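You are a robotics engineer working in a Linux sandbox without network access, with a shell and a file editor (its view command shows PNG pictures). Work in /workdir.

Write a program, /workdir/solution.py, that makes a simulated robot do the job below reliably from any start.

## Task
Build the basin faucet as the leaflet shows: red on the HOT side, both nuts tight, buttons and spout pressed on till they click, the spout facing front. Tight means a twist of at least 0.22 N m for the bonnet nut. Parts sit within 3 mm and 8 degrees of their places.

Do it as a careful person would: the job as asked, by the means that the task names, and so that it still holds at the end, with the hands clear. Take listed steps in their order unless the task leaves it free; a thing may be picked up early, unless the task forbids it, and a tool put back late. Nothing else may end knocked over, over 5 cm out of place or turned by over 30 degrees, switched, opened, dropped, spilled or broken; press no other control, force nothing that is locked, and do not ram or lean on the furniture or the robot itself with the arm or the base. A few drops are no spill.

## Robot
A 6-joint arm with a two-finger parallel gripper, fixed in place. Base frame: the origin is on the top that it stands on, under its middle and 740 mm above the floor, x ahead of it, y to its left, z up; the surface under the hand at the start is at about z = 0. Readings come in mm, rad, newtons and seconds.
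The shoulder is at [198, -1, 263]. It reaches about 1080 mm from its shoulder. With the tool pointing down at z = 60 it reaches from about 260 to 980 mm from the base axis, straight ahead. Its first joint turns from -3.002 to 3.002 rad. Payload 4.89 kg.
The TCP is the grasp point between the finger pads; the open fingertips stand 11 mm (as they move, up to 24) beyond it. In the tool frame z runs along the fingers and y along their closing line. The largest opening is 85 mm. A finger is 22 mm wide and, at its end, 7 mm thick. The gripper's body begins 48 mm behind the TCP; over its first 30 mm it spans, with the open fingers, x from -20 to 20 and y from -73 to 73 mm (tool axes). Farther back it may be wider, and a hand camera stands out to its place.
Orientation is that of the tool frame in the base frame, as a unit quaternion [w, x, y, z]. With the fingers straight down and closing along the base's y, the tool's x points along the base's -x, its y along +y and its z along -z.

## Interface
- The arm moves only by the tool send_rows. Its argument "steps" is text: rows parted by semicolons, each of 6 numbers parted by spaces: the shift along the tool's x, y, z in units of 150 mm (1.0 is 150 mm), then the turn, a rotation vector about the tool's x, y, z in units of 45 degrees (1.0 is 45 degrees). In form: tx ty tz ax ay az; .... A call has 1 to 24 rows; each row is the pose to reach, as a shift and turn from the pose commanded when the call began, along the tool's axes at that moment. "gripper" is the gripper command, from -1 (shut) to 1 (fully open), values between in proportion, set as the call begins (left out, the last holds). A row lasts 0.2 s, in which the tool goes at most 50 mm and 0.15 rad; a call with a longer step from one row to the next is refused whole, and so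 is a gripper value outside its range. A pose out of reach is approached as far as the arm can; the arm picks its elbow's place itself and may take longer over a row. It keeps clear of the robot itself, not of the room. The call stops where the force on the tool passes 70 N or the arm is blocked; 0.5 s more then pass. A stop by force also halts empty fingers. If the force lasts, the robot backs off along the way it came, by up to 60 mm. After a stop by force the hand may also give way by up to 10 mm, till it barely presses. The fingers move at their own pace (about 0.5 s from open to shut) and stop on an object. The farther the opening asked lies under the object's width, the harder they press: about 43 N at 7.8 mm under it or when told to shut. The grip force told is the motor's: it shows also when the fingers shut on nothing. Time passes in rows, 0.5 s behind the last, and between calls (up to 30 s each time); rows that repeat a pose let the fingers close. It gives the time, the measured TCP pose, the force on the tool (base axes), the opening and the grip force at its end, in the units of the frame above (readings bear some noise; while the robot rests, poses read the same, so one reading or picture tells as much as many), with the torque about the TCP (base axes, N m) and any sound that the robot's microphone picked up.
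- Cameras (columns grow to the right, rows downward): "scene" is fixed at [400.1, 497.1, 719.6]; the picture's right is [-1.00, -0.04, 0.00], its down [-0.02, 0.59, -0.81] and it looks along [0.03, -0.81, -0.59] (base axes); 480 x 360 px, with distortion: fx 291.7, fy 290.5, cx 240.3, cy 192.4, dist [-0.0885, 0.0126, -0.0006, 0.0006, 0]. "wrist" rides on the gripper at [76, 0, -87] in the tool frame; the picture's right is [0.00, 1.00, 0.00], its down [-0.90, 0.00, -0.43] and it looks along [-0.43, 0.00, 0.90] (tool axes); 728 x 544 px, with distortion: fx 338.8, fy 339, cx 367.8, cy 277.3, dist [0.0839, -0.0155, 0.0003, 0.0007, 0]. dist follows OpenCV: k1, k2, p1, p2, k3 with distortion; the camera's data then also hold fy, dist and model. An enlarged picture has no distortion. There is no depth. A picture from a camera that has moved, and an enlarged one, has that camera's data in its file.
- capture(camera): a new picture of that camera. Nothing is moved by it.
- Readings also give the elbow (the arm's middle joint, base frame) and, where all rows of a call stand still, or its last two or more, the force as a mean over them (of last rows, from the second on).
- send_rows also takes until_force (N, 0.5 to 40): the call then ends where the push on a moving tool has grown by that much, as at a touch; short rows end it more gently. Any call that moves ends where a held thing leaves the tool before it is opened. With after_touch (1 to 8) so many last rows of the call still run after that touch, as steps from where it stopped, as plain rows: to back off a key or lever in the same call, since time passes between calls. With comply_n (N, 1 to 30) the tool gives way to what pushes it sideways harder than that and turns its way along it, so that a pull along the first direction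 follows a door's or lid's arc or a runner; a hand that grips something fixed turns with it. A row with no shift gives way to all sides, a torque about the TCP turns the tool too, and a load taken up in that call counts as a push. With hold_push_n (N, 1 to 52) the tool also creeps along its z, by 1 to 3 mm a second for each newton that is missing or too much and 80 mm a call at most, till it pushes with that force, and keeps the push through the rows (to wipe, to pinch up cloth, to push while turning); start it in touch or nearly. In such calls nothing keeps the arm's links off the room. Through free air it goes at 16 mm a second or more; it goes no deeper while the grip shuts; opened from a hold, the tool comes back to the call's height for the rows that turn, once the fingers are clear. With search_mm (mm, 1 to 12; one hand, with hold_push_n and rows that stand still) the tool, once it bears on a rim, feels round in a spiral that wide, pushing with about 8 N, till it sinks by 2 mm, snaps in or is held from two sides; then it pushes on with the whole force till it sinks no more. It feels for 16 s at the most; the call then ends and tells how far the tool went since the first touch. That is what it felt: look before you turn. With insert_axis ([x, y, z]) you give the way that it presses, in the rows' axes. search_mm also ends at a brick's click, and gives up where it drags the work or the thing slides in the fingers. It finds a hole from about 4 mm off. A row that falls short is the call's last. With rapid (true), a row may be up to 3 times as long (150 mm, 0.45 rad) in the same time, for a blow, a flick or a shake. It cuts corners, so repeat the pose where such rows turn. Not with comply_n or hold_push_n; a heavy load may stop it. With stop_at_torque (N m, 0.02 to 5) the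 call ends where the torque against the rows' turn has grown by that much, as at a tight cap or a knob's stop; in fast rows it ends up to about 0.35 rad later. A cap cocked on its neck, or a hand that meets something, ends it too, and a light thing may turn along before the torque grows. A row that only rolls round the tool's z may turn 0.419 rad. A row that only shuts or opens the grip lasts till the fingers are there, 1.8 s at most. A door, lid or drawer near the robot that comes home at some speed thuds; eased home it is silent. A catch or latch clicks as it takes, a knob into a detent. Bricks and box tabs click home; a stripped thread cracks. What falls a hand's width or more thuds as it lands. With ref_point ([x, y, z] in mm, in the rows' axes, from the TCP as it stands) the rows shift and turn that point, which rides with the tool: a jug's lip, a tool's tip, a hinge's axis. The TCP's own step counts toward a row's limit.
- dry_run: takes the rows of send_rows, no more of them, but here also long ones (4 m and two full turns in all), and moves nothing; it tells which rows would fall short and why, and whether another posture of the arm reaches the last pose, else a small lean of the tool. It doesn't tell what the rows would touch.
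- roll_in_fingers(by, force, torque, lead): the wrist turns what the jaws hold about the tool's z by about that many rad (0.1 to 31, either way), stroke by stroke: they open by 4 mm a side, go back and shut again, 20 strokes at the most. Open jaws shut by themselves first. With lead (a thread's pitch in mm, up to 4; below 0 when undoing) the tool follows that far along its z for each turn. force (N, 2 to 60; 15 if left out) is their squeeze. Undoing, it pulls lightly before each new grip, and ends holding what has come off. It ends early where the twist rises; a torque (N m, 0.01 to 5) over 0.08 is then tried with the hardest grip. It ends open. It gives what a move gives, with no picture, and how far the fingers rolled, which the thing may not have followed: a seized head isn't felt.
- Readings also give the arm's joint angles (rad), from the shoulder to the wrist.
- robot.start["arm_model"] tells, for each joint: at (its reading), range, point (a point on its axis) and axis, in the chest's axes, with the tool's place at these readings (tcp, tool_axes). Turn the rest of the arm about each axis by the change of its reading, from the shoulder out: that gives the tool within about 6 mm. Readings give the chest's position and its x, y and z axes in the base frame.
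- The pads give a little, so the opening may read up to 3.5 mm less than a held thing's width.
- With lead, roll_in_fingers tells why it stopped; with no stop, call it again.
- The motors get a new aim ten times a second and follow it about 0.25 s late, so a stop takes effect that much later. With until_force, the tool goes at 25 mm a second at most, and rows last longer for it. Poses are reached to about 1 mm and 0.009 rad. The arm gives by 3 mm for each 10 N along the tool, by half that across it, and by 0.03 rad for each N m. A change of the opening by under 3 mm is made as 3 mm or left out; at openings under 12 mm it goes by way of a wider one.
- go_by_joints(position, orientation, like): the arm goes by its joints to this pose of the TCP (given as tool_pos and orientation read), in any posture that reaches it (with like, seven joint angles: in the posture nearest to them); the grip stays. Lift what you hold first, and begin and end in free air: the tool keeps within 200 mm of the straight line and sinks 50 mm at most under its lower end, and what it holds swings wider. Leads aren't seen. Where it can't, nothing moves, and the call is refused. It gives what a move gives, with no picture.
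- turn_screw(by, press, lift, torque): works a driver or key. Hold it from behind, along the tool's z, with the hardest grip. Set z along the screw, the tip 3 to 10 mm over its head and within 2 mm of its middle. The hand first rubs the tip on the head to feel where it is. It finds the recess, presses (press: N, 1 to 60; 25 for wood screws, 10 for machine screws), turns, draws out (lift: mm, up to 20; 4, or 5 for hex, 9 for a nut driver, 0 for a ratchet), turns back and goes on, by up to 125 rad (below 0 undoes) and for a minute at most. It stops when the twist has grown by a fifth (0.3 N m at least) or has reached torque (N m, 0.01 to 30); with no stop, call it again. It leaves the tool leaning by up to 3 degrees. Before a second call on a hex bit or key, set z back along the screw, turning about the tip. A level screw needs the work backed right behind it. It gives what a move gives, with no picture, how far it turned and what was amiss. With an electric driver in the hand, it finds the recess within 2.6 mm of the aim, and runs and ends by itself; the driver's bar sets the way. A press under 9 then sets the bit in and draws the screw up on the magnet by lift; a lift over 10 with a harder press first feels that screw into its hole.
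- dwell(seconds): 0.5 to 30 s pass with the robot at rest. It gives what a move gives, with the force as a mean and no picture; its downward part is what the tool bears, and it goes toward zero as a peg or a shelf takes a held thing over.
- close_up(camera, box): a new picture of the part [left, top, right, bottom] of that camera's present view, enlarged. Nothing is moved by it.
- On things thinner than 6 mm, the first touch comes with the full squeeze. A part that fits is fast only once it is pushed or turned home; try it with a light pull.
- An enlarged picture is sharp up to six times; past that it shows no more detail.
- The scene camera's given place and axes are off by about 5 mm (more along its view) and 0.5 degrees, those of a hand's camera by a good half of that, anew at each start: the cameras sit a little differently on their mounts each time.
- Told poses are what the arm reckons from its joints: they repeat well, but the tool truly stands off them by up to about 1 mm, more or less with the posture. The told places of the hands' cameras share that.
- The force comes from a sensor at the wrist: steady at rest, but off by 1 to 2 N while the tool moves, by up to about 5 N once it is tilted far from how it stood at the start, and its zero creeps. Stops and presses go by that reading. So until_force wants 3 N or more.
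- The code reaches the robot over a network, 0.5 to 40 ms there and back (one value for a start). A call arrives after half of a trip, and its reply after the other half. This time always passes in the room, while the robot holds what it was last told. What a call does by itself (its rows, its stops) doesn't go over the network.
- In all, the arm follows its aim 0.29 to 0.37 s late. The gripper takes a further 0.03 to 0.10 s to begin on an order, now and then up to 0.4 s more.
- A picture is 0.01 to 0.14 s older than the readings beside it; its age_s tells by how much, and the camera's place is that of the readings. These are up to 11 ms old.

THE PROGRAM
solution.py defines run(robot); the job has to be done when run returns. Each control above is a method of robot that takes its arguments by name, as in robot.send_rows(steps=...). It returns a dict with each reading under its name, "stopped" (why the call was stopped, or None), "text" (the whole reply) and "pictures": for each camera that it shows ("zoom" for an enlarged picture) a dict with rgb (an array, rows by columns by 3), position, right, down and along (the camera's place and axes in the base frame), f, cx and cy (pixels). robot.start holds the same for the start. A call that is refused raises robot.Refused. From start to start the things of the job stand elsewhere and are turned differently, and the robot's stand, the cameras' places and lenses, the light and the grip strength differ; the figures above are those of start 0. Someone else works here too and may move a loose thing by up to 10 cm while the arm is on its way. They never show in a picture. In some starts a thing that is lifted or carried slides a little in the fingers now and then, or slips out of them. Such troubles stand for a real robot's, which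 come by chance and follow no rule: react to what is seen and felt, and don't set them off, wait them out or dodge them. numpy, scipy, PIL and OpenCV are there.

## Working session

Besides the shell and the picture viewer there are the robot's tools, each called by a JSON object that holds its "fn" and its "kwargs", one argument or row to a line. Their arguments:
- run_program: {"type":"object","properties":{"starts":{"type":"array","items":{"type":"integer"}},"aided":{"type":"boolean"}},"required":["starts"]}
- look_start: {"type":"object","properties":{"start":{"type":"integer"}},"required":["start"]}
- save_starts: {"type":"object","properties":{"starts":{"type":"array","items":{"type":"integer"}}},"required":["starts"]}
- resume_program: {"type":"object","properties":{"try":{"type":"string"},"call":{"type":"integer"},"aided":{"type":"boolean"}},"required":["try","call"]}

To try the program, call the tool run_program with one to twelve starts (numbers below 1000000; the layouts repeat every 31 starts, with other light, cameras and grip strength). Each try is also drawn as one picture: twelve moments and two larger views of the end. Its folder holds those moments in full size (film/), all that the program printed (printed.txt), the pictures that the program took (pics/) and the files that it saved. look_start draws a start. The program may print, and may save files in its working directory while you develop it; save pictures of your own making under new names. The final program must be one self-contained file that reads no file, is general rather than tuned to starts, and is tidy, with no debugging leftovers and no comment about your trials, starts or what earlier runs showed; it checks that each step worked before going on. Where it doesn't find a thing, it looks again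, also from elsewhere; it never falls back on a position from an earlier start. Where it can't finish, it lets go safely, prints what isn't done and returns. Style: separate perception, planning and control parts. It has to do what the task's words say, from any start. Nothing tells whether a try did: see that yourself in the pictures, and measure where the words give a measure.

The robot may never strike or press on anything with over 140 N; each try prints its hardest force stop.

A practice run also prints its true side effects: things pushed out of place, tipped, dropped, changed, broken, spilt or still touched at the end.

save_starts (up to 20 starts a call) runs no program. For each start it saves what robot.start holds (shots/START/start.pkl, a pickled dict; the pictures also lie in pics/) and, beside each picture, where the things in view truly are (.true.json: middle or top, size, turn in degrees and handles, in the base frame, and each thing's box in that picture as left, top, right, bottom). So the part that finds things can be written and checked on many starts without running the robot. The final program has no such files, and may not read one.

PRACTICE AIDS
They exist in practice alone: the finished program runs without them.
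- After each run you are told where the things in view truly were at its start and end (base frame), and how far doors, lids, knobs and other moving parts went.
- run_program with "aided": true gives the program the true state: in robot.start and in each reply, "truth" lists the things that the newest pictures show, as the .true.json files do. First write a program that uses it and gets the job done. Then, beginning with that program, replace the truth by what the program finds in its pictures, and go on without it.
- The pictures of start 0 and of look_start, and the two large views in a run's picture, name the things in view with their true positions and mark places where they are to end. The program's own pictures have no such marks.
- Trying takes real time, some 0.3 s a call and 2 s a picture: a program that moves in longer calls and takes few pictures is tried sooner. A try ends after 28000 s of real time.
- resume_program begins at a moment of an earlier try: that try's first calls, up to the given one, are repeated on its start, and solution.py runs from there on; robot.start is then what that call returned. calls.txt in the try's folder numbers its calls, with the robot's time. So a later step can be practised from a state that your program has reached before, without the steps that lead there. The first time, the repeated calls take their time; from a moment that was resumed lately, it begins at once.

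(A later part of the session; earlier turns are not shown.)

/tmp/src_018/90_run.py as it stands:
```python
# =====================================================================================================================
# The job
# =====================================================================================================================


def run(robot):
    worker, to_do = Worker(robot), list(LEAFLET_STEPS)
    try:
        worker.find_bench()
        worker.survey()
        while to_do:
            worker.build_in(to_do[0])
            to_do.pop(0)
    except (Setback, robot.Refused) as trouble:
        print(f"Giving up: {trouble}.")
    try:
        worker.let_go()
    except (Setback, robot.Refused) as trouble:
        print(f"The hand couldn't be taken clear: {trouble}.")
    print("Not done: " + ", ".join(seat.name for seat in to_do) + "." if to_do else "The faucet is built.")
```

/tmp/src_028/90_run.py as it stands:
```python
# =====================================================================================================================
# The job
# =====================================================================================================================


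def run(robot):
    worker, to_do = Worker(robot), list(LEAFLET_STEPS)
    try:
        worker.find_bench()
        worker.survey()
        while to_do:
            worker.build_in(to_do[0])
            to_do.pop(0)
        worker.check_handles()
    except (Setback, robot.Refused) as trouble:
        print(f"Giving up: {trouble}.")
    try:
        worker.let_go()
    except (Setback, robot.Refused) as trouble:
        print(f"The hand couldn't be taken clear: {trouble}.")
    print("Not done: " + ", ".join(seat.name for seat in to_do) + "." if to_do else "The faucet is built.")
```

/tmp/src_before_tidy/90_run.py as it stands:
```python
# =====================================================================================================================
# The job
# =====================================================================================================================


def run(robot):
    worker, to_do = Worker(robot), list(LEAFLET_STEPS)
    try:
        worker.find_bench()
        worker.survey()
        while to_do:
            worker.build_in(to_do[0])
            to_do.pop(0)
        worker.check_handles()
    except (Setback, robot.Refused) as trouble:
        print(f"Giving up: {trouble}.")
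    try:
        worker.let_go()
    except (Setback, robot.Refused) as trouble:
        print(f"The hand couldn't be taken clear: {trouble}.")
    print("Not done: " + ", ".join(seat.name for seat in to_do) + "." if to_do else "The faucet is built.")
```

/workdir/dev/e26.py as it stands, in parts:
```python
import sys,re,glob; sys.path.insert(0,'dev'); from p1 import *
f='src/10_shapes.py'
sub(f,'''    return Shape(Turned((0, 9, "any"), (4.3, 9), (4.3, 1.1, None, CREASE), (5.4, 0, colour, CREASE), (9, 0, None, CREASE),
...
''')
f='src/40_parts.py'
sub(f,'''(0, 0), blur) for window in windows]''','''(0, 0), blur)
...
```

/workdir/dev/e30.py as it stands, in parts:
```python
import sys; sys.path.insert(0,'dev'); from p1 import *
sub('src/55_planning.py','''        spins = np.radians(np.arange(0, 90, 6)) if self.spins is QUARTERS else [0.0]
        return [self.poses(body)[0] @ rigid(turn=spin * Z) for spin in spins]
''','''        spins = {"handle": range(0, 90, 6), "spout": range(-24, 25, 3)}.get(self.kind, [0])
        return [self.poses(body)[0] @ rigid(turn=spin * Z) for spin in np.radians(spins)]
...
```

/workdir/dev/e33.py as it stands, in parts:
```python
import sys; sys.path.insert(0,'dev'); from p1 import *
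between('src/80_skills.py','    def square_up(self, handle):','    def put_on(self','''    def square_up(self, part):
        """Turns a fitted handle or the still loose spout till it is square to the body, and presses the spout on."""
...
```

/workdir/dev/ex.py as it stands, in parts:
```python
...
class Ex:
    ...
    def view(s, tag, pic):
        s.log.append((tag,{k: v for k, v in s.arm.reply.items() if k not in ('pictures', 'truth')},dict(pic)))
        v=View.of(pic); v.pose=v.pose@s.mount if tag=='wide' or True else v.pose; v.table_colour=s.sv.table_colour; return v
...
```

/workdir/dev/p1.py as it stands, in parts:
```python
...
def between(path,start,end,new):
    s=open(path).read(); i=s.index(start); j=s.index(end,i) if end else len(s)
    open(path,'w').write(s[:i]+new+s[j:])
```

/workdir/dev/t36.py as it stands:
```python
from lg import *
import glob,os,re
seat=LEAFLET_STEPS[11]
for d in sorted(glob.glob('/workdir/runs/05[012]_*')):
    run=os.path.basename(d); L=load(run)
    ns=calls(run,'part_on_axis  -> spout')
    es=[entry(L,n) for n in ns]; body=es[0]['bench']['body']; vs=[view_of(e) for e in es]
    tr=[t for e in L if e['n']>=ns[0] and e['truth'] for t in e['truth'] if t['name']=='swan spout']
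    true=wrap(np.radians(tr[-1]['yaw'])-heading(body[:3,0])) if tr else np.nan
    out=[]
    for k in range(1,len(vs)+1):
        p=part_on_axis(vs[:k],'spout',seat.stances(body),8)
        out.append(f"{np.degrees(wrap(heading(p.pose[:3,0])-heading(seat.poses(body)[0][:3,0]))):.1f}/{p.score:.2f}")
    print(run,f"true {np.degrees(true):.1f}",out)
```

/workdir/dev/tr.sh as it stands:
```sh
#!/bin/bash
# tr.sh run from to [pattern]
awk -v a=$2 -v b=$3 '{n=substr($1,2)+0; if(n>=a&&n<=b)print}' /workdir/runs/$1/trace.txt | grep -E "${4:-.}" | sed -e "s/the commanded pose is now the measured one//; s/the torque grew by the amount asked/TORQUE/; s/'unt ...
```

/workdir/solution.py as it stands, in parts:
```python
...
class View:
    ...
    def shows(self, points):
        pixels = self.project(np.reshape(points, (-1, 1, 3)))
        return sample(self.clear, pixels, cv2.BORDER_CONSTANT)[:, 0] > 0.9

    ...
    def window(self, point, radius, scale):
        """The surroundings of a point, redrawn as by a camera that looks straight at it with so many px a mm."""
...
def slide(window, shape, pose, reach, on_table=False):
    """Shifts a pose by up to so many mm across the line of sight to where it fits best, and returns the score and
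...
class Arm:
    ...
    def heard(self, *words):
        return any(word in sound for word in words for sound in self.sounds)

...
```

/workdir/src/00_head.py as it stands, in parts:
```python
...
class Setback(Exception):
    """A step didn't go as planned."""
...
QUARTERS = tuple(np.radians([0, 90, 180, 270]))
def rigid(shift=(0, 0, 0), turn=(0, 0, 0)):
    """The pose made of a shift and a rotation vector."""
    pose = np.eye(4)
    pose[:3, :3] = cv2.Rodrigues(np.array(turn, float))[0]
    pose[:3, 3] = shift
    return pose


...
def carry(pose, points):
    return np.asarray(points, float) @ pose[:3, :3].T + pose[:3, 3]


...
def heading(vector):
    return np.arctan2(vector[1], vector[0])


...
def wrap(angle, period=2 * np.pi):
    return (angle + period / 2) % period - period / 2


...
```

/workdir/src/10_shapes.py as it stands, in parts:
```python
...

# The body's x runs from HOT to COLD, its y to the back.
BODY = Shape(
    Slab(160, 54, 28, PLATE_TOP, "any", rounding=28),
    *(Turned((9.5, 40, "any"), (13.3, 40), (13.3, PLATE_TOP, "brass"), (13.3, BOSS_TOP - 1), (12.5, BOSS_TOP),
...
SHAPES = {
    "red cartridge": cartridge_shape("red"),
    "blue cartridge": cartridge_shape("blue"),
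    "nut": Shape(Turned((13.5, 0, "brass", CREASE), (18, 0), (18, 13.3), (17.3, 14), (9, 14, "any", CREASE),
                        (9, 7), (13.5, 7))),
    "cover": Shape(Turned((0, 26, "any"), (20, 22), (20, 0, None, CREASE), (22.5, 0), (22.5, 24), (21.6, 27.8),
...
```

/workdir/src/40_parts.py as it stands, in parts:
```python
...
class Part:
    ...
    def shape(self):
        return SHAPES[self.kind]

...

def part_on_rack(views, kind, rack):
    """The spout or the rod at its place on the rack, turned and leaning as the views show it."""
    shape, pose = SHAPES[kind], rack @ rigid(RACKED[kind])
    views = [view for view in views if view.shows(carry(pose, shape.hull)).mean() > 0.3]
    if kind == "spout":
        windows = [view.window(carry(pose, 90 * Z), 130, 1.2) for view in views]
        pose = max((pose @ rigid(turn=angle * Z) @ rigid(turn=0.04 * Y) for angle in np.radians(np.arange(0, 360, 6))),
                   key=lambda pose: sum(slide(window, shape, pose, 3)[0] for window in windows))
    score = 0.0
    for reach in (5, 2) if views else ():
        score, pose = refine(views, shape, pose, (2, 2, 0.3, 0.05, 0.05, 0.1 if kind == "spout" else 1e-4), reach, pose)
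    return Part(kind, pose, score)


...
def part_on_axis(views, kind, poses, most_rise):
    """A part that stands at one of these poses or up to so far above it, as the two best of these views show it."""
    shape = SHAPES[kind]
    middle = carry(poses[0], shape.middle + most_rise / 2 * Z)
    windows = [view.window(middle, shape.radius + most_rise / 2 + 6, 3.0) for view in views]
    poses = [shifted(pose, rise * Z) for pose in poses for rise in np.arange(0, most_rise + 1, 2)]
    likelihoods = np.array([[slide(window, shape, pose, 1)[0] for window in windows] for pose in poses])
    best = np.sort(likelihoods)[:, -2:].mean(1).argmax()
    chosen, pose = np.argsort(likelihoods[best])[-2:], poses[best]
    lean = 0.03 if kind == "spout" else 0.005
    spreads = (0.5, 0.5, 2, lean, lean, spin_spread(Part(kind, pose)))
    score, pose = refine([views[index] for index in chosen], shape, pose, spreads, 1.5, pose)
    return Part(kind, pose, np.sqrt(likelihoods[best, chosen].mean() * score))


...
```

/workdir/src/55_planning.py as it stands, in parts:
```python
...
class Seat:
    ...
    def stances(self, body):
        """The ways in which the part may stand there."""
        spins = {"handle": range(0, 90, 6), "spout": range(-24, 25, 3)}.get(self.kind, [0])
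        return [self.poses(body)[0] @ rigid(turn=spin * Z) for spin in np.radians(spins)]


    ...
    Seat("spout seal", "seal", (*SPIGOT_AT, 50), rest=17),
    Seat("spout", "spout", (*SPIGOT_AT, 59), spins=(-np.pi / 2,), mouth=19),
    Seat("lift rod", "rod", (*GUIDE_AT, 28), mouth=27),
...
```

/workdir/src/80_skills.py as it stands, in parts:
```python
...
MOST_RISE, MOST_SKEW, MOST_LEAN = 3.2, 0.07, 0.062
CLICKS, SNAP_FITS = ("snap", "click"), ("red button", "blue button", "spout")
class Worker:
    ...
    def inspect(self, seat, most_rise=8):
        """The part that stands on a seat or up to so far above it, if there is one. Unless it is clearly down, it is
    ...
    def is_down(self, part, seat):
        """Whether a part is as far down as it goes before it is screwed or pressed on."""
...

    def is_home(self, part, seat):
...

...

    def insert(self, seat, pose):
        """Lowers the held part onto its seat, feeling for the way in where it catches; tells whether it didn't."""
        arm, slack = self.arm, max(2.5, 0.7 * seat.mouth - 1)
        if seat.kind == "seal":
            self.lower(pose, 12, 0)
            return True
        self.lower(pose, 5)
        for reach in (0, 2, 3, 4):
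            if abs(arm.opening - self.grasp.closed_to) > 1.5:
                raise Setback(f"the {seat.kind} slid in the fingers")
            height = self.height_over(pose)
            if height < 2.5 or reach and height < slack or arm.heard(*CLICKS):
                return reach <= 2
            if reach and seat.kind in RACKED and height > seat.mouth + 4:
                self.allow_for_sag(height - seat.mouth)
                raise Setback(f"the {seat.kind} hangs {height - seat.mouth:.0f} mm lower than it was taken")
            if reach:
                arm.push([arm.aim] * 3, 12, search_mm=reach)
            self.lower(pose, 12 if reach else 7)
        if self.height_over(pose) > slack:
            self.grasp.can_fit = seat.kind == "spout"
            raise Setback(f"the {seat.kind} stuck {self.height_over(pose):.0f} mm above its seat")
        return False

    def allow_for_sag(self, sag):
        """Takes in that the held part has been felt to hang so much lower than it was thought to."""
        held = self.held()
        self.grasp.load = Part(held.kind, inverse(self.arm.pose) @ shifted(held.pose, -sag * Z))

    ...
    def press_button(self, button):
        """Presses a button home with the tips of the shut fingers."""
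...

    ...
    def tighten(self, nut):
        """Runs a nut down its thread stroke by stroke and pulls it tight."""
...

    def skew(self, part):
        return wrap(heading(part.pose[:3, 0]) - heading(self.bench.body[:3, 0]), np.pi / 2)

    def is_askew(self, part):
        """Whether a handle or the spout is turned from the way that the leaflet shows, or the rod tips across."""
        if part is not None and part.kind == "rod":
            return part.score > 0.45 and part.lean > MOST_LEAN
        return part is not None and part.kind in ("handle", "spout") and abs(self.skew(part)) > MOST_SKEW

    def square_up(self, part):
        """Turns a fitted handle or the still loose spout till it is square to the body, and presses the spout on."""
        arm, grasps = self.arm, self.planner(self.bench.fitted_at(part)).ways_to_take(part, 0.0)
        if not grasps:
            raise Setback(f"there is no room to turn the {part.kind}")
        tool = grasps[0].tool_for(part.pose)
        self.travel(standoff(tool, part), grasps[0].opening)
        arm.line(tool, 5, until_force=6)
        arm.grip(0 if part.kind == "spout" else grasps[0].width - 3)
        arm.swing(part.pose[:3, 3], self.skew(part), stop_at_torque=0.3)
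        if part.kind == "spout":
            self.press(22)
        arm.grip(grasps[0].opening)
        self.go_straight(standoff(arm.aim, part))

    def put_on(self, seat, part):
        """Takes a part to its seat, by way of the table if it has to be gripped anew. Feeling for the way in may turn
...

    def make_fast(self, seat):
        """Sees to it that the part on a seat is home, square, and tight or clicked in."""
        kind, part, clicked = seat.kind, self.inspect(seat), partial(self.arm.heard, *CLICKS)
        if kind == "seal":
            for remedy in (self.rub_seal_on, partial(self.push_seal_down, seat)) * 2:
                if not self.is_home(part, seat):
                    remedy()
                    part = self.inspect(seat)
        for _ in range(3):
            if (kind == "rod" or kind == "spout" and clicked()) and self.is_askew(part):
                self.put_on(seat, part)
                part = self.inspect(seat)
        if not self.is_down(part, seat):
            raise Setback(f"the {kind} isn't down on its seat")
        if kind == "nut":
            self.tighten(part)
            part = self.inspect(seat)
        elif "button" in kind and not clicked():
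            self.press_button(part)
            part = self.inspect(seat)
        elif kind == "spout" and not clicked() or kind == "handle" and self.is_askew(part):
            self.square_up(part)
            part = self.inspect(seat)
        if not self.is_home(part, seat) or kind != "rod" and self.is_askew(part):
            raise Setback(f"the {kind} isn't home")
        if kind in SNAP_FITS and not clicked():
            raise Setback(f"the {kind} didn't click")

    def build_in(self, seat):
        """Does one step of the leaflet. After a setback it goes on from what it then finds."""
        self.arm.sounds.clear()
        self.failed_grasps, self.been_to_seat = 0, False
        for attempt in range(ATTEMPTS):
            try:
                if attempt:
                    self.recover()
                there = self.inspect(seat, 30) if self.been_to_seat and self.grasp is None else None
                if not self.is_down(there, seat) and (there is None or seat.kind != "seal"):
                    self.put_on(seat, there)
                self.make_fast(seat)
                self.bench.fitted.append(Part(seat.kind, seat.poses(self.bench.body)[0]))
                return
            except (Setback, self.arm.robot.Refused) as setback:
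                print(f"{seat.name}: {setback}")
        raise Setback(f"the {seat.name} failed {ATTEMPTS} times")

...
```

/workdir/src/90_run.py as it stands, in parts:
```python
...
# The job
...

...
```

```bash
cd /workdir; W=230 dev/tr.sh 058_start191 8 104 | grep -v "bench \|truth" | sed -e "s/Grasp/G/g" | head -120
```

```text
[8 620s] fit_freely -> spout@[-140.7 86.9 22.2] lean2.9 q0.57 (1.7s)
[8 620s] grasps spout@[-140.7 86.9 22.2] lean2.9 q0.53 spout -> [G(c0.3 o34 w16 fit1 tilt0 [ 3. 0. 118.07]), G(c2.3 o34 w16 fit1 tilt0 [ -3. 0. 118.07])] 
[11 628s] pinpoint -> spout@[-140.7 87.2 22.2] lean2.9 q0.67 
[12 629s] send 2 [-136.9 100.7 225.7] j6 0.922 F [0.0, 0.0, -0.4] Mz 0.02 w 34.0 g 0.0 
[13 634s] send 19 {uf: 6} [-139.2 96.1 140.5] j6 0.929 F [-0.1, 0.0, -0.2] Mz 0.01 w 34.0 g 0.0 
[14 634s] send 1 {g: -1.0} [-139.2 96.1 140.5] j6 0.929 F [-0.1, 0.2, 0.3] Mz 0.02 w 16.0 g 37.1 
[15 634s] fit_in_hand -> spout@[-141.1 87.3 22.2] lean3.1 q0.53 
[15 634s] fit_slipped -> spout@[-141. 87.4 22.4] lean2.8 q0.53 (5.2s)
[15 634s] check_load 3.50 -> True (5.8s)
[16 642s] send 4 [-138. 97.9 172.5] j6 0.925 F [0.2, 0.1, -1.6] Mz 0.0 w 0.0 g 30.1 stopped in row 4: the held thing left the tool; 
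[16 642s] SETBACK the arm stopped on its way (stopped in row 4: the held thing left the tool; )
[19 645s] odd [('ft rod', (-178.4, 146.3), [21.0, 85.0], 64, 159.0), (' spout', (-109.3, 174.1), [-44.0, 122.0], 61, -21.0), ('e rack', (-215.4, 120.4), [0.0, 69.0], 61, 160.0)]
[21 654s] odd [('ft rod', (-178.4, 146.3), [21.0, 85.0], 64, 159.0), (' spout', (-109.3, 174.1), [-44.0, 122.0], 61, -21.0), ('e rack', (-215.4, 120.4), [0.0, 69.0], 61, 160.0)]
[24 666s] odd [('ft rod', (-178.4, 146.3), [21.0, 85.0], 64, 159.0), (' spout', (-109.3, 174.1), [-44.0, 122.0], 61, -21.0), ('e rack', (-215.4, 120.4), [0.0, 69.0], 61, 160.0)]
[26 674s] odd [('ft rod', (-178.4, 146.3), [21.0, 85.0], 64, 159.0), (' spout', (-109.3, 174.1), [-44.0, 122.0], 61, -21.0), ('e rack', (-215.4, 120.4), [0.0, 69.0], 61, 160.0)]
[28 682s] odd [('ft rod', (-178.4, 146.3), [21.0, 85.0], 64, 159.0), (' spout', (-109.3, 174.1), [-44.0, 122.0], 61, -21.0), ('e rack', (-215.4, 120.4), [0.0, 69.0], 61, 160.0)]
[28 682s] part_on_rack -> spout@[-295.1 132.5 21.8] lean1.4 q0.23 (2.5s)
[28 682s] part_on_rack -> rod@[-245.5 115.7 3.9] lean1.3 q0.16 
[30 693s] odd [('ft rod', (-178.4, 146.3), [21.0, 85.0], 64, 159.0), (' spout', (-109.3, 174.1), [-44.0, 122.0], 61, -21.0), ('e rack', (-215.4, 120.4), [0.0, 69.0], 61, 160.0)]
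[30 693s] part_on_rack -> spout@[-274.2 155. 21.8] lean2.1 q0.35 (1.8s)
[30 693s] part_on_rack -> rod@[-223.6 135.5 3.8] lean1.1 q0.18 
[32 700s] odd [('ft rod', (-178.4, 146.3), [21.0, 85.0], 64, 159.0), (' spout', (-109.3, 174.1), [-44.0, 122.0], 61, -21.0), ('e rack', (-215.4, 120.4), [0.0, 69.0], 61, 160.0)]
[32 700s] part_on_rack -> spout@[-266.3 175.3 21.7] lean3.0 q0.21 (1.7s)
[32 700s] part_on_rack -> rod@[-220.5 149.1 3.8] lean0.7 q0.13 
[34 708s] odd [('ft rod', (-178.4, 146.3), [21.0, 85.0], 64, 159.0), (' spout', (-109.3, 174.1), [-44.0, 122.0], 61, -21.0), ('e rack', (-215.4, 120.4), [0.0, 69.0], 61, 160.0)]
[34 708s] part_on_rack -> spout@[-365.4 184.4 21.7] lean2.3 q0.00 
[34 708s] part_on_rack -> rod@[-316.1 166.3 3.8] lean0.0 q0.00 
[36 714s] odd [('ft rod', (-178.4, 146.3), [21.0, 85.0], 64, 159.0), (' spout', (-109.3, 174.1), [-44.0, 122.0], 61, -21.0)]
[38 720s] odd [('ft rod', (-178.4, 146.3), [21.0, 85.0], 64, 159.0), (' spout', (-109.3, 174.1), [-44.0, 122.0], 61, -21.0)]
[40 726s] odd [('ft rod', (-178.4, 146.3), [21.0, 85.0], 64, 159.0), (' spout', (-109.3, 174.1), [-44.0, 122.0], 61, -21.0)]
[43 734s] odd [('ft rod', (-178.4, 146.3), [21.0, 85.0], 64, 159.0), (' spout', (-109.3, 174.1), [-44.0, 122.0], 61, -21.0), ('e rack', (-215.4, 120.4), [0.0, 69.0], 61, 160.0)]
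[43 734s] part_on_rack -> spout@[-301.7 146. 21.9] lean1.6 q0.14 (1.8s)
[43 734s] part_on_rack -> rod@[-249.3 123. 3.8] lean1.3 q0.15 
[45 744s] odd [('ft rod', (-178.4, 146.3), [21.0, 85.0], 64, 159.0), (' spout', (-109.3, 174.1), [-44.0, 122.0], 61, -21.0), ('e rack', (-215.4, 120.4), [0.0, 69.0], 61, 160.0)]
[45 744s] part_on_rack -> spout@[-289.7 121.7 22. ] lean4.3 q0.14 (1.8s)
[45 744s] part_on_rack -> rod@[-240.7 107.1 3.8] lean1.5 q0.10 
[47 753s] odd [('ft rod', (-178.4, 146.3), [21.0, 85.0], 64, 159.0), (' spout', (-109.3, 174.1), [-44.0, 122.0], 61, -21.0), ('e rack', (-215.4, 120.4), [0.0, 69.0], 61, 160.0)]
[47 753s] part_on_rack -> spout@[-134.8 89.3 21.9] lean3.0 q0.24 (1.8s)
[47 753s] part_on_rack -> rod@[-185. 106.5 3.8] lean0.6 q0.25 
[49 762s] odd [('ft rod', (-178.4, 146.3), [21.0, 85.0], 64, 159.0), (' spout', (-109.3, 174.1), [-44.0, 122.0], 61, -21.0), ('e rack', (-215.4, 120.4), [0.0, 69.0], 61, 160.0)]
[51 767s] odd [('ft rod', (-178.4, 146.3), [21.0, 85.0], 64, 159.0), (' spout', (-109.3, 174.1), [-44.0, 122.0], 61, -21.0), ('e rack', (-215.4, 120.4), [0.0, 69.0], 61, 160.0)]
[55 782s] odd [('ft rod', (-178.4, 146.3), [21.0, 85.0], 64, 159.0), (' spout', (-109.3, 174.1), [-44.0, 122.0], 61, -21.0)]
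[57 786s] odd [('ft rod', (-178.4, 146.3), [21.0, 85.0], 64, 159.0), (' spout', (-109.3, 174.1), [-44.0, 122.0], 61, -21.0)]
[59 791s] odd [('ft rod', (-178.4, 146.3), [21.0, 85.0], 64, 159.0), (' spout', (-109.3, 174.1), [-44.0, 122.0], 61, -21.0)]
[61 798s] tops []
[63 802s] tops []
[65 806s] tops []
[67 810s] tops []
[69 816s] tops [spout@[-150.2 91.4 63. ] lean91.5 q0.58]
[71 822s] tops [spout@[-150.2 91.4 63. ] lean91.5 q0.58]
[73 828s] tops [spout@[-148.1 98.5 63. ] lean91.5 q0.60, spout@[-150.2 91.4 63. ] lean91.5 q0.58]
[76 839s] tops [spout@[-148.1 98.5 63. ] lean91.5 q0.60, spout@[-150.2 91.4 63. ] lean91.5 q0.58, spout@[-70.6 204.7 62.7] lean91.5 q0.53]
[76 839s] search spout [ 588.51 -357.17 212.5 ] -> None (89.4s)
[78 843s] odd [('ft rod', (-178.4, 146.3), [21.0, 85.0], 64, 159.0), (' spout', (-109.3, 174.1), [-44.0, 122.0], 61, -21.0), ('e rack', (-215.4, 120.4), [0.0, 69.0], 61, 160.0)]
[79 843s] pinpoint -> spout@[-146.2 104. 62.9] lean91.5 q0.58 
[83 855s] fit_freely -> spout@[-142.1 93.2 41.4] lean65.4 q0.62 
[83 855s] grasps spout@[-142.1 93.2 41.4] lean65.4 q0.54 spout -> [G(c62.4 o34 w16 fit1 tilt36 [41.02 -0. 83.29]), G(c62.5 o34 w16 fit1 tilt36 [31.74 -0. 62.26]), G(c62.6 o34 w16 fit1 tilt36 [25.74 -0. 62.26])] (5.3s)
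[86 864s] pinpoint -> spout@[-139.1 97.1 41.4] lean65.4 q0.59 
[86 864s] SETBACK the spout is no longer where it was
[89 869s] odd [('ft rod', (-178.4, 146.3), [21.0, 85.0], 64, 159.0), (' spout', (-109.3, 174.1), [-44.0, 122.0], 61, -21.0), ('e rack', (-215.4, 120.4), [0.0, 69.0], 61, 160.0)]
[90 869s] pinpoint -> spout@[-141. 94.1 41.4] lean65.4 q0.63 
[94 881s] fit_freely -> spout@[-143. 92.8 41.4] lean65.4 q0.60 
[94 881s] grasps spout@[-143. 92.8 41.4] lean65.4 q0.48 spout -> [G(c9.3 o34 w16 fit1 tilt36 [31.74 -0. 62.26]), G(c9.3 o34 w16 fit1 tilt36 [38.79 -0. 71.97]), G(c9.4 o34 w16 fit1 tilt36 [47.02 -0. 83.29])] 
[97 885s] pinpoint -> spout@[-137.7 100.6 41.4] lean65.4 q0.61 
[98 886s] send 2 [-92.1 198.2 169.8] j6 0.82 F [-0.7, 0.4, -1.2] Mz -0.04 w 34.4 g 0.0 
[99 891s] send 21 {uf: 6} [-113.5 155.3 84.4] j6 0.878 F [-1.0, 0.1, -1.3] Mz -0.07 w 34.4 g 0.0 
[100 892s] send 1 {g: -1.0} [-113.5 155.4 84.5] j6 0.876 F [-1.2, -0.5, -0.8] Mz 0.02 w 16.0 g 36.8 
[103 899s] fit_in_hand -> spout@[ -0.9 -5.5 145.7] lean0.5 q0.34 
[103 899s] fit_slipped -> spout@[ -5.3 -6.1 141.5] lean0.6 q0.41 (3.1s)
[103 899s] check_load -> True (3.5s)
[104 903s] send 2 [ 11.8 -5.5 225. ] j6 -1.304 F [-0.7, -0.1, -3.0] Mz 0.0 w 16.0 g 36.8 
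[104 903s] bring spout -> Placing(c0.2 o34 seat1 [ 0. -6. 59.]) (3.7s)
```

View /workdir/runs/058_start191/film.png

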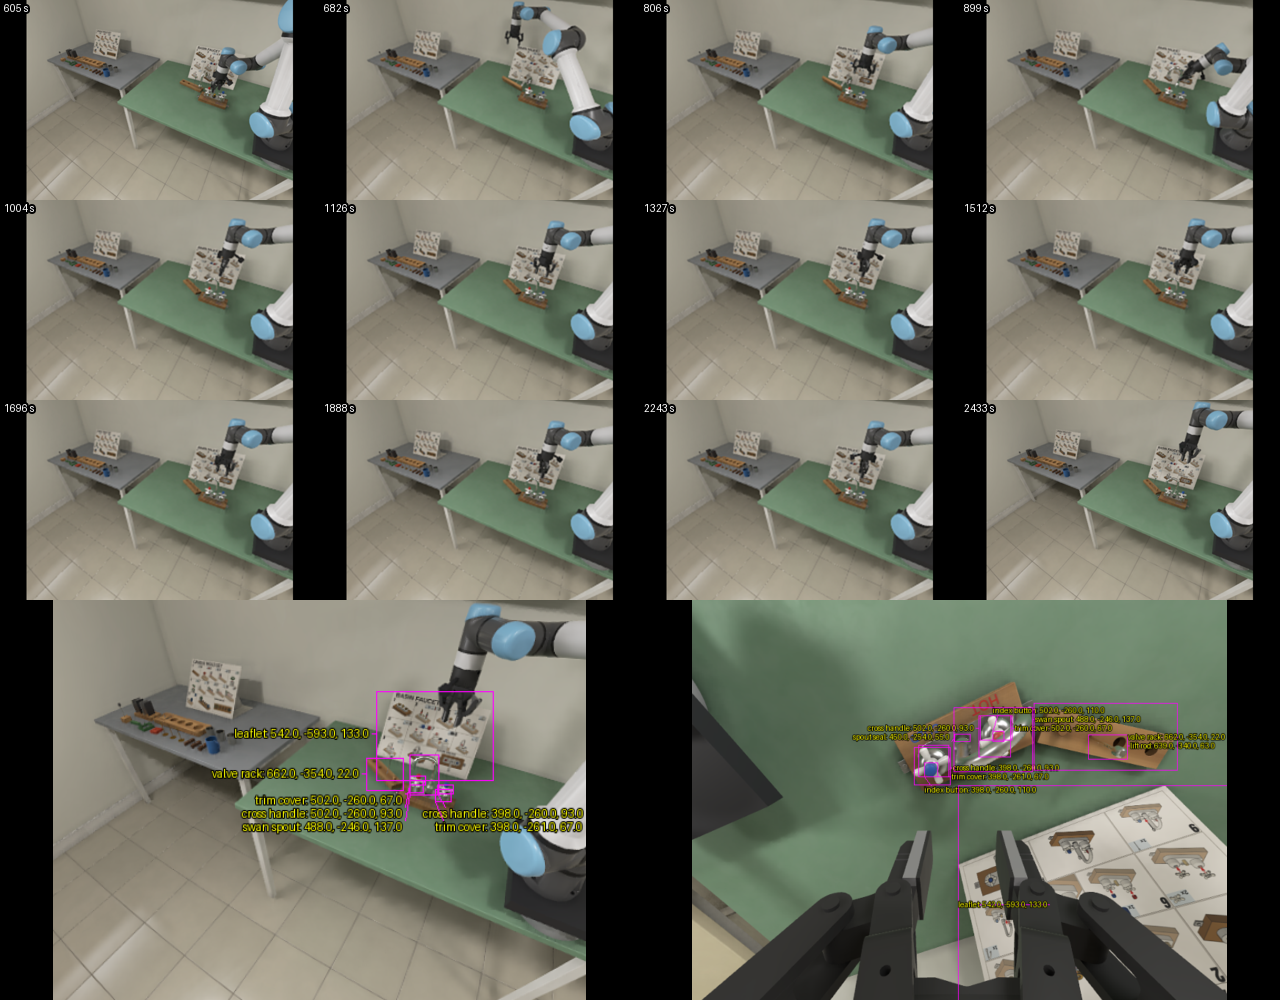

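```bash
cd /workdir; grep -n "def wrap" -A3 src/00_head.py; cat > dev/e34.py <<'E'
import sys; sys.path.insert(0,'dev'); from p1 import *
old=open('runs/052_start191/solution.py').read()
def piece(a,b): i=old.index(a); return old[i:old.index(b,i)]
S='src/80_skills.py'
between(S,'    def insert(self, seat, pose):','    def allow_for_sag',piece('    def insert(self, seat, pose):','    def allow_for_sag'))
between(S,'    def square_up(self, part):','    def make_fast',piece('    def square_up(self, handle):','    def make_fast'))
between(S,'    def skew(self, part):','    def square_up','''    def skew(self, part):
        """How far a fitted handle or the spout is turned from the way that the leaflet shows."""
        turn = heading(part.pose[:3, 0]) - heading(self.bench.body[:3, 0]) - FRONT
        return wrap(turn, np.pi / 2 if part.kind == "handle" else 2 * np.pi)

    def is_askew(self, part):
        return part is not None and part.kind in ("handle", "spout") and abs(self.skew(part)) > MOST_SKEW

    def needs_refitting(self, part):
        """Whether the rod has tipped across its guide, or the spout is loose or turned: it doesn't swivel."""
        if part.kind == "rod":
            return part.score > 0.45 and part.lean > MOST_LEAN
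        return part.kind == "spout" and (self.is_askew(part) or not self.arm.heard(*CLICKS))

''')
between(S,'    def make_fast(self, seat):','    def build_in','''    def make_fast(self, seat):
        """Sees to it that the part on a seat is home, square, and tight or clicked in."""
        part = self.inspect(seat)
        if seat.kind == "seal":
            for remedy in (self.rub_seal_on, partial(self.push_seal_down, seat)) * 2:
                if not self.is_home(part, seat):
                    remedy()
                    part = self.inspect(seat)
        for _ in range(3):
            if part is not None and self.needs_refitting(part):
                self.put_on(seat, part)
                part = self.inspect(seat)
        if not self.is_down(part, seat):
            raise Setback(f"the {seat.kind} isn't down on its seat")
        if seat.kind == "nut":
            self.tighten(part)
            part = self.inspect(seat)
        elif "button" in seat.kind and not self.arm.heard(*CLICKS):
            self.press_button(part)
            part = self.inspect(seat)
        elif seat.kind == "handle" and self.is_askew(part):
            self.square_up(part)
            part = self.inspect(seat)
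        if not self.is_home(part, seat) or self.is_askew(part):
            raise Setback(f"the {seat.kind} isn't home")
        if seat.kind in SNAP_FITS and not self.arm.heard(*CLICKS):
            raise Setback(f"the {seat.kind} didn't click")

''')
P='src/55_planning.py'
sub(P,'''        spins = {"handle": range(0, 90, 6), "spout": range(-24, 25, 3)}.get(self.kind, [0])
        return [self.poses(body)[0] @ rigid(turn=spin * Z) for spin in np.radians(spins)]
''','''        spins = np.radians(np.arange(0, 90, 6)) if self.spins is QUARTERS else [0.0]
        return [self.poses(body)[0] @ rigid(turn=spin * Z) for spin in spins]
''')
sub(P,'spins=(-np.pi / 2,)','spins=(FRONT,)')
sub('src/10_shapes.py','''# The body's x runs from HOT to COLD, its y to the back.
''','''# The body's x runs from HOT to COLD, its y to the back.
FRONT = -np.pi / 2
''')
Q='src/40_parts.py'
sub(Q,'''def part_on_rack(views, kind, rack):
''','''def turned_spout(views, pose, lean=0.0):
    """The spout that stands at a place and leans so far towards its nozzle, turned about as the views show it."""
    windows = [view.window(carry(pose, 90 * Z), 130, 1.2) for view in views]
    return max((pose @ rigid(turn=angle * Z) @ rigid(turn=lean * Y) for angle in np.radians(np.arange(0, 360, 6))),
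               key=lambda turned: sum(slide(window, SHAPES["spout"], turned, 3)[0] for window in windows))


def part_on_rack(views, kind, rack):
''')
between(Q,'''        windows = [view.window(carry(pose, 90 * Z), 130, 1.2) for view in views]
        pose = max((pose @''','''    score = 0.0
    for reach in (5, 2) if views''','''        pose = turned_spout(views, pose, 0.04)
''')
sub(Q,'''    shape = SHAPES[kind]
    middle = carry(poses[0], shape.middle + most_rise / 2 * Z)
''','''    shape = SHAPES[kind]
    if kind == "spout":
        rough = turned_spout(views, poses[0])
        poses = [rough @ rigid(turn=angle * Z) for angle in np.radians([0, -2.5, 2.5, -5, 5])]
    middle = carry(poses[0], shape.middle + most_rise / 2 * Z)
''')
E
python3 dev/e34.py; dev/mk.sh dev/dbg.py; cd dev; sed -i "s#glob.glob('/workdir/runs/05\[012\]_\*')#glob.glob('/workdir/runs/05[0278]_*')#; s#ns=calls(run,'part_on_axis  -> spout')#ns=calls(run,'part_on_axis  -> spout')[:4]#" t36.py; time python3 t36.py
```

```text
88:def wrap(angle, period=2 * np.pi):
89-    return (angle + period / 2) % period - period / 2
90-
91-
050_start152 true 1.1 ['0.7/0.53']
050_start165 true 0.9 ['0.4/0.50']
050_start167 true -0.2 ['-0.3/0.63']
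050_start168 true 1.1 ['0.9/0.52']
050_start169 true -0.1 ['0.1/0.60']
050_start174 true 1.3 ['1.5/0.55']
052_start187 true 0.2 ['-0.1/0.63']
052_start188 true -0.0 ['-0.1/0.62']
052_start189 true -0.1 ['-0.3/0.57']
052_start190 true 0.0 ['0.0/0.51']
052_start191 true 4.9 ['4.6/0.61', '4.6/0.60', '4.6/0.60', '4.6/0.58']
052_start192 true 0.2 ['0.1/0.66']
052_start193 true 0.0 ['0.0/0.62']
052_start194 true -0.1 ['0.3/0.62']
052_start195 true 0.1 ['-0.4/0.47']
052_start196 true -0.0 ['-0.2/0.62']
052_start197 true -0.9 ['-0.5/0.51']
052_start198 true -0.1 ['-0.5/0.63']
057_start191 true 3.9 ['-2.9/0.57', '4.2/0.55', '3.7/0.54']
058_start191 true -79.1 ['-78.6/0.66', '-78.5/0.60', '-78.7/0.61', '-78.7/0.61']
real	2m12.023s
user	2m16.682s
sys	0m1.645s
```

```bash
cd /workdir; ls; ls dev; wc -l src/*.py; cat /tmp/f.py; cat dev/mk.sh
```

```text
dev
pics
runs
shots
solution.py
src
start0
v
base.py
collect.py
dbg.py
det.py
e1.py
e10.py
e11.py
e12.py
e13.py
e14.py
e15.py
e16.py
e17.py
e18.py
e19.py
e2.py
e20.py
e21.py
e22.py
e23.py
e24.py
e25.py
e26.py
e27.py
e28.py
e29.py
e3.py
e30.py
e31.py
e32.py
e33.py
e34.py
e4.py
e5.py
e6.py
e7.py
e8.py
e9.py
ex.py
layouts.pkl
lg.py
mk.sh
mont.py
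p.py
p1.py
p2.py
p3.py
plan_all.py
plan_test.py
plotlay.py
q1.py
q2.py
q3.py
scan.py
scan2.py
sol.py
state7.pkl
t1.py
t10.py
t11.py
t12.py
t13.py
t14.py
t15.py
t16.py
t17.py
t18.py
t19.py
t2.py
t20.py
t21.py
t22.py
t23.py
t24.py
t25.py
t26.py
t27.py
t28.py
t29.py
t3.py
t30.py
t31.py
t32.py
t33.py
t34.py
t35.py
t36.py
t37.py
t4.py
t5.py
t6.py
t7.py
t8.py
t9.py
tools.py
tr.sh
unused.py
vis.py
x_btn.py
x_fault.py
x_resume.py
x_rod.py
x_sq.py
   120 src/00_head.py
   294 src/10_shapes.py
   150 src/20_view.py
   169 src/25_fit.py
   134 src/30_overhead.py
   326 src/40_parts.py
   130 src/45_bench.py
   108 src/50_kinematics.py
   391 src/55_planning.py
   159 src/70_arm.py
   566 src/80_skills.py
    21 src/90_run.py
  2568 total
RUN='052_start191'; N=384; STEPS=[11,12]
_pl=Planner.placing
def _plc(self,g,s,n):
    p=_pl(self,g,s,n)
    if p and p.on_seat and s.kind=='spout': p.pose=p.pose@rigid(turn=-0.14*Z)
    return p
Planner.placing=_plc
#!/bin/bash
# usage: mk.sh [extra file]  -> builds lib (dev/sol.py) and solution.py
cd /workdir; cat src/[0-8]*.py > dev/sol.py; [ -f src/90_run.py ] && cat src/90_run.py >> dev/sol.py
cp dev/sol.py solution.py
for f in "$@"; do cat $f >> solution.py; done
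python3 -c "import ast;ast.parse(open('/workdir/solution.py').read())"
```

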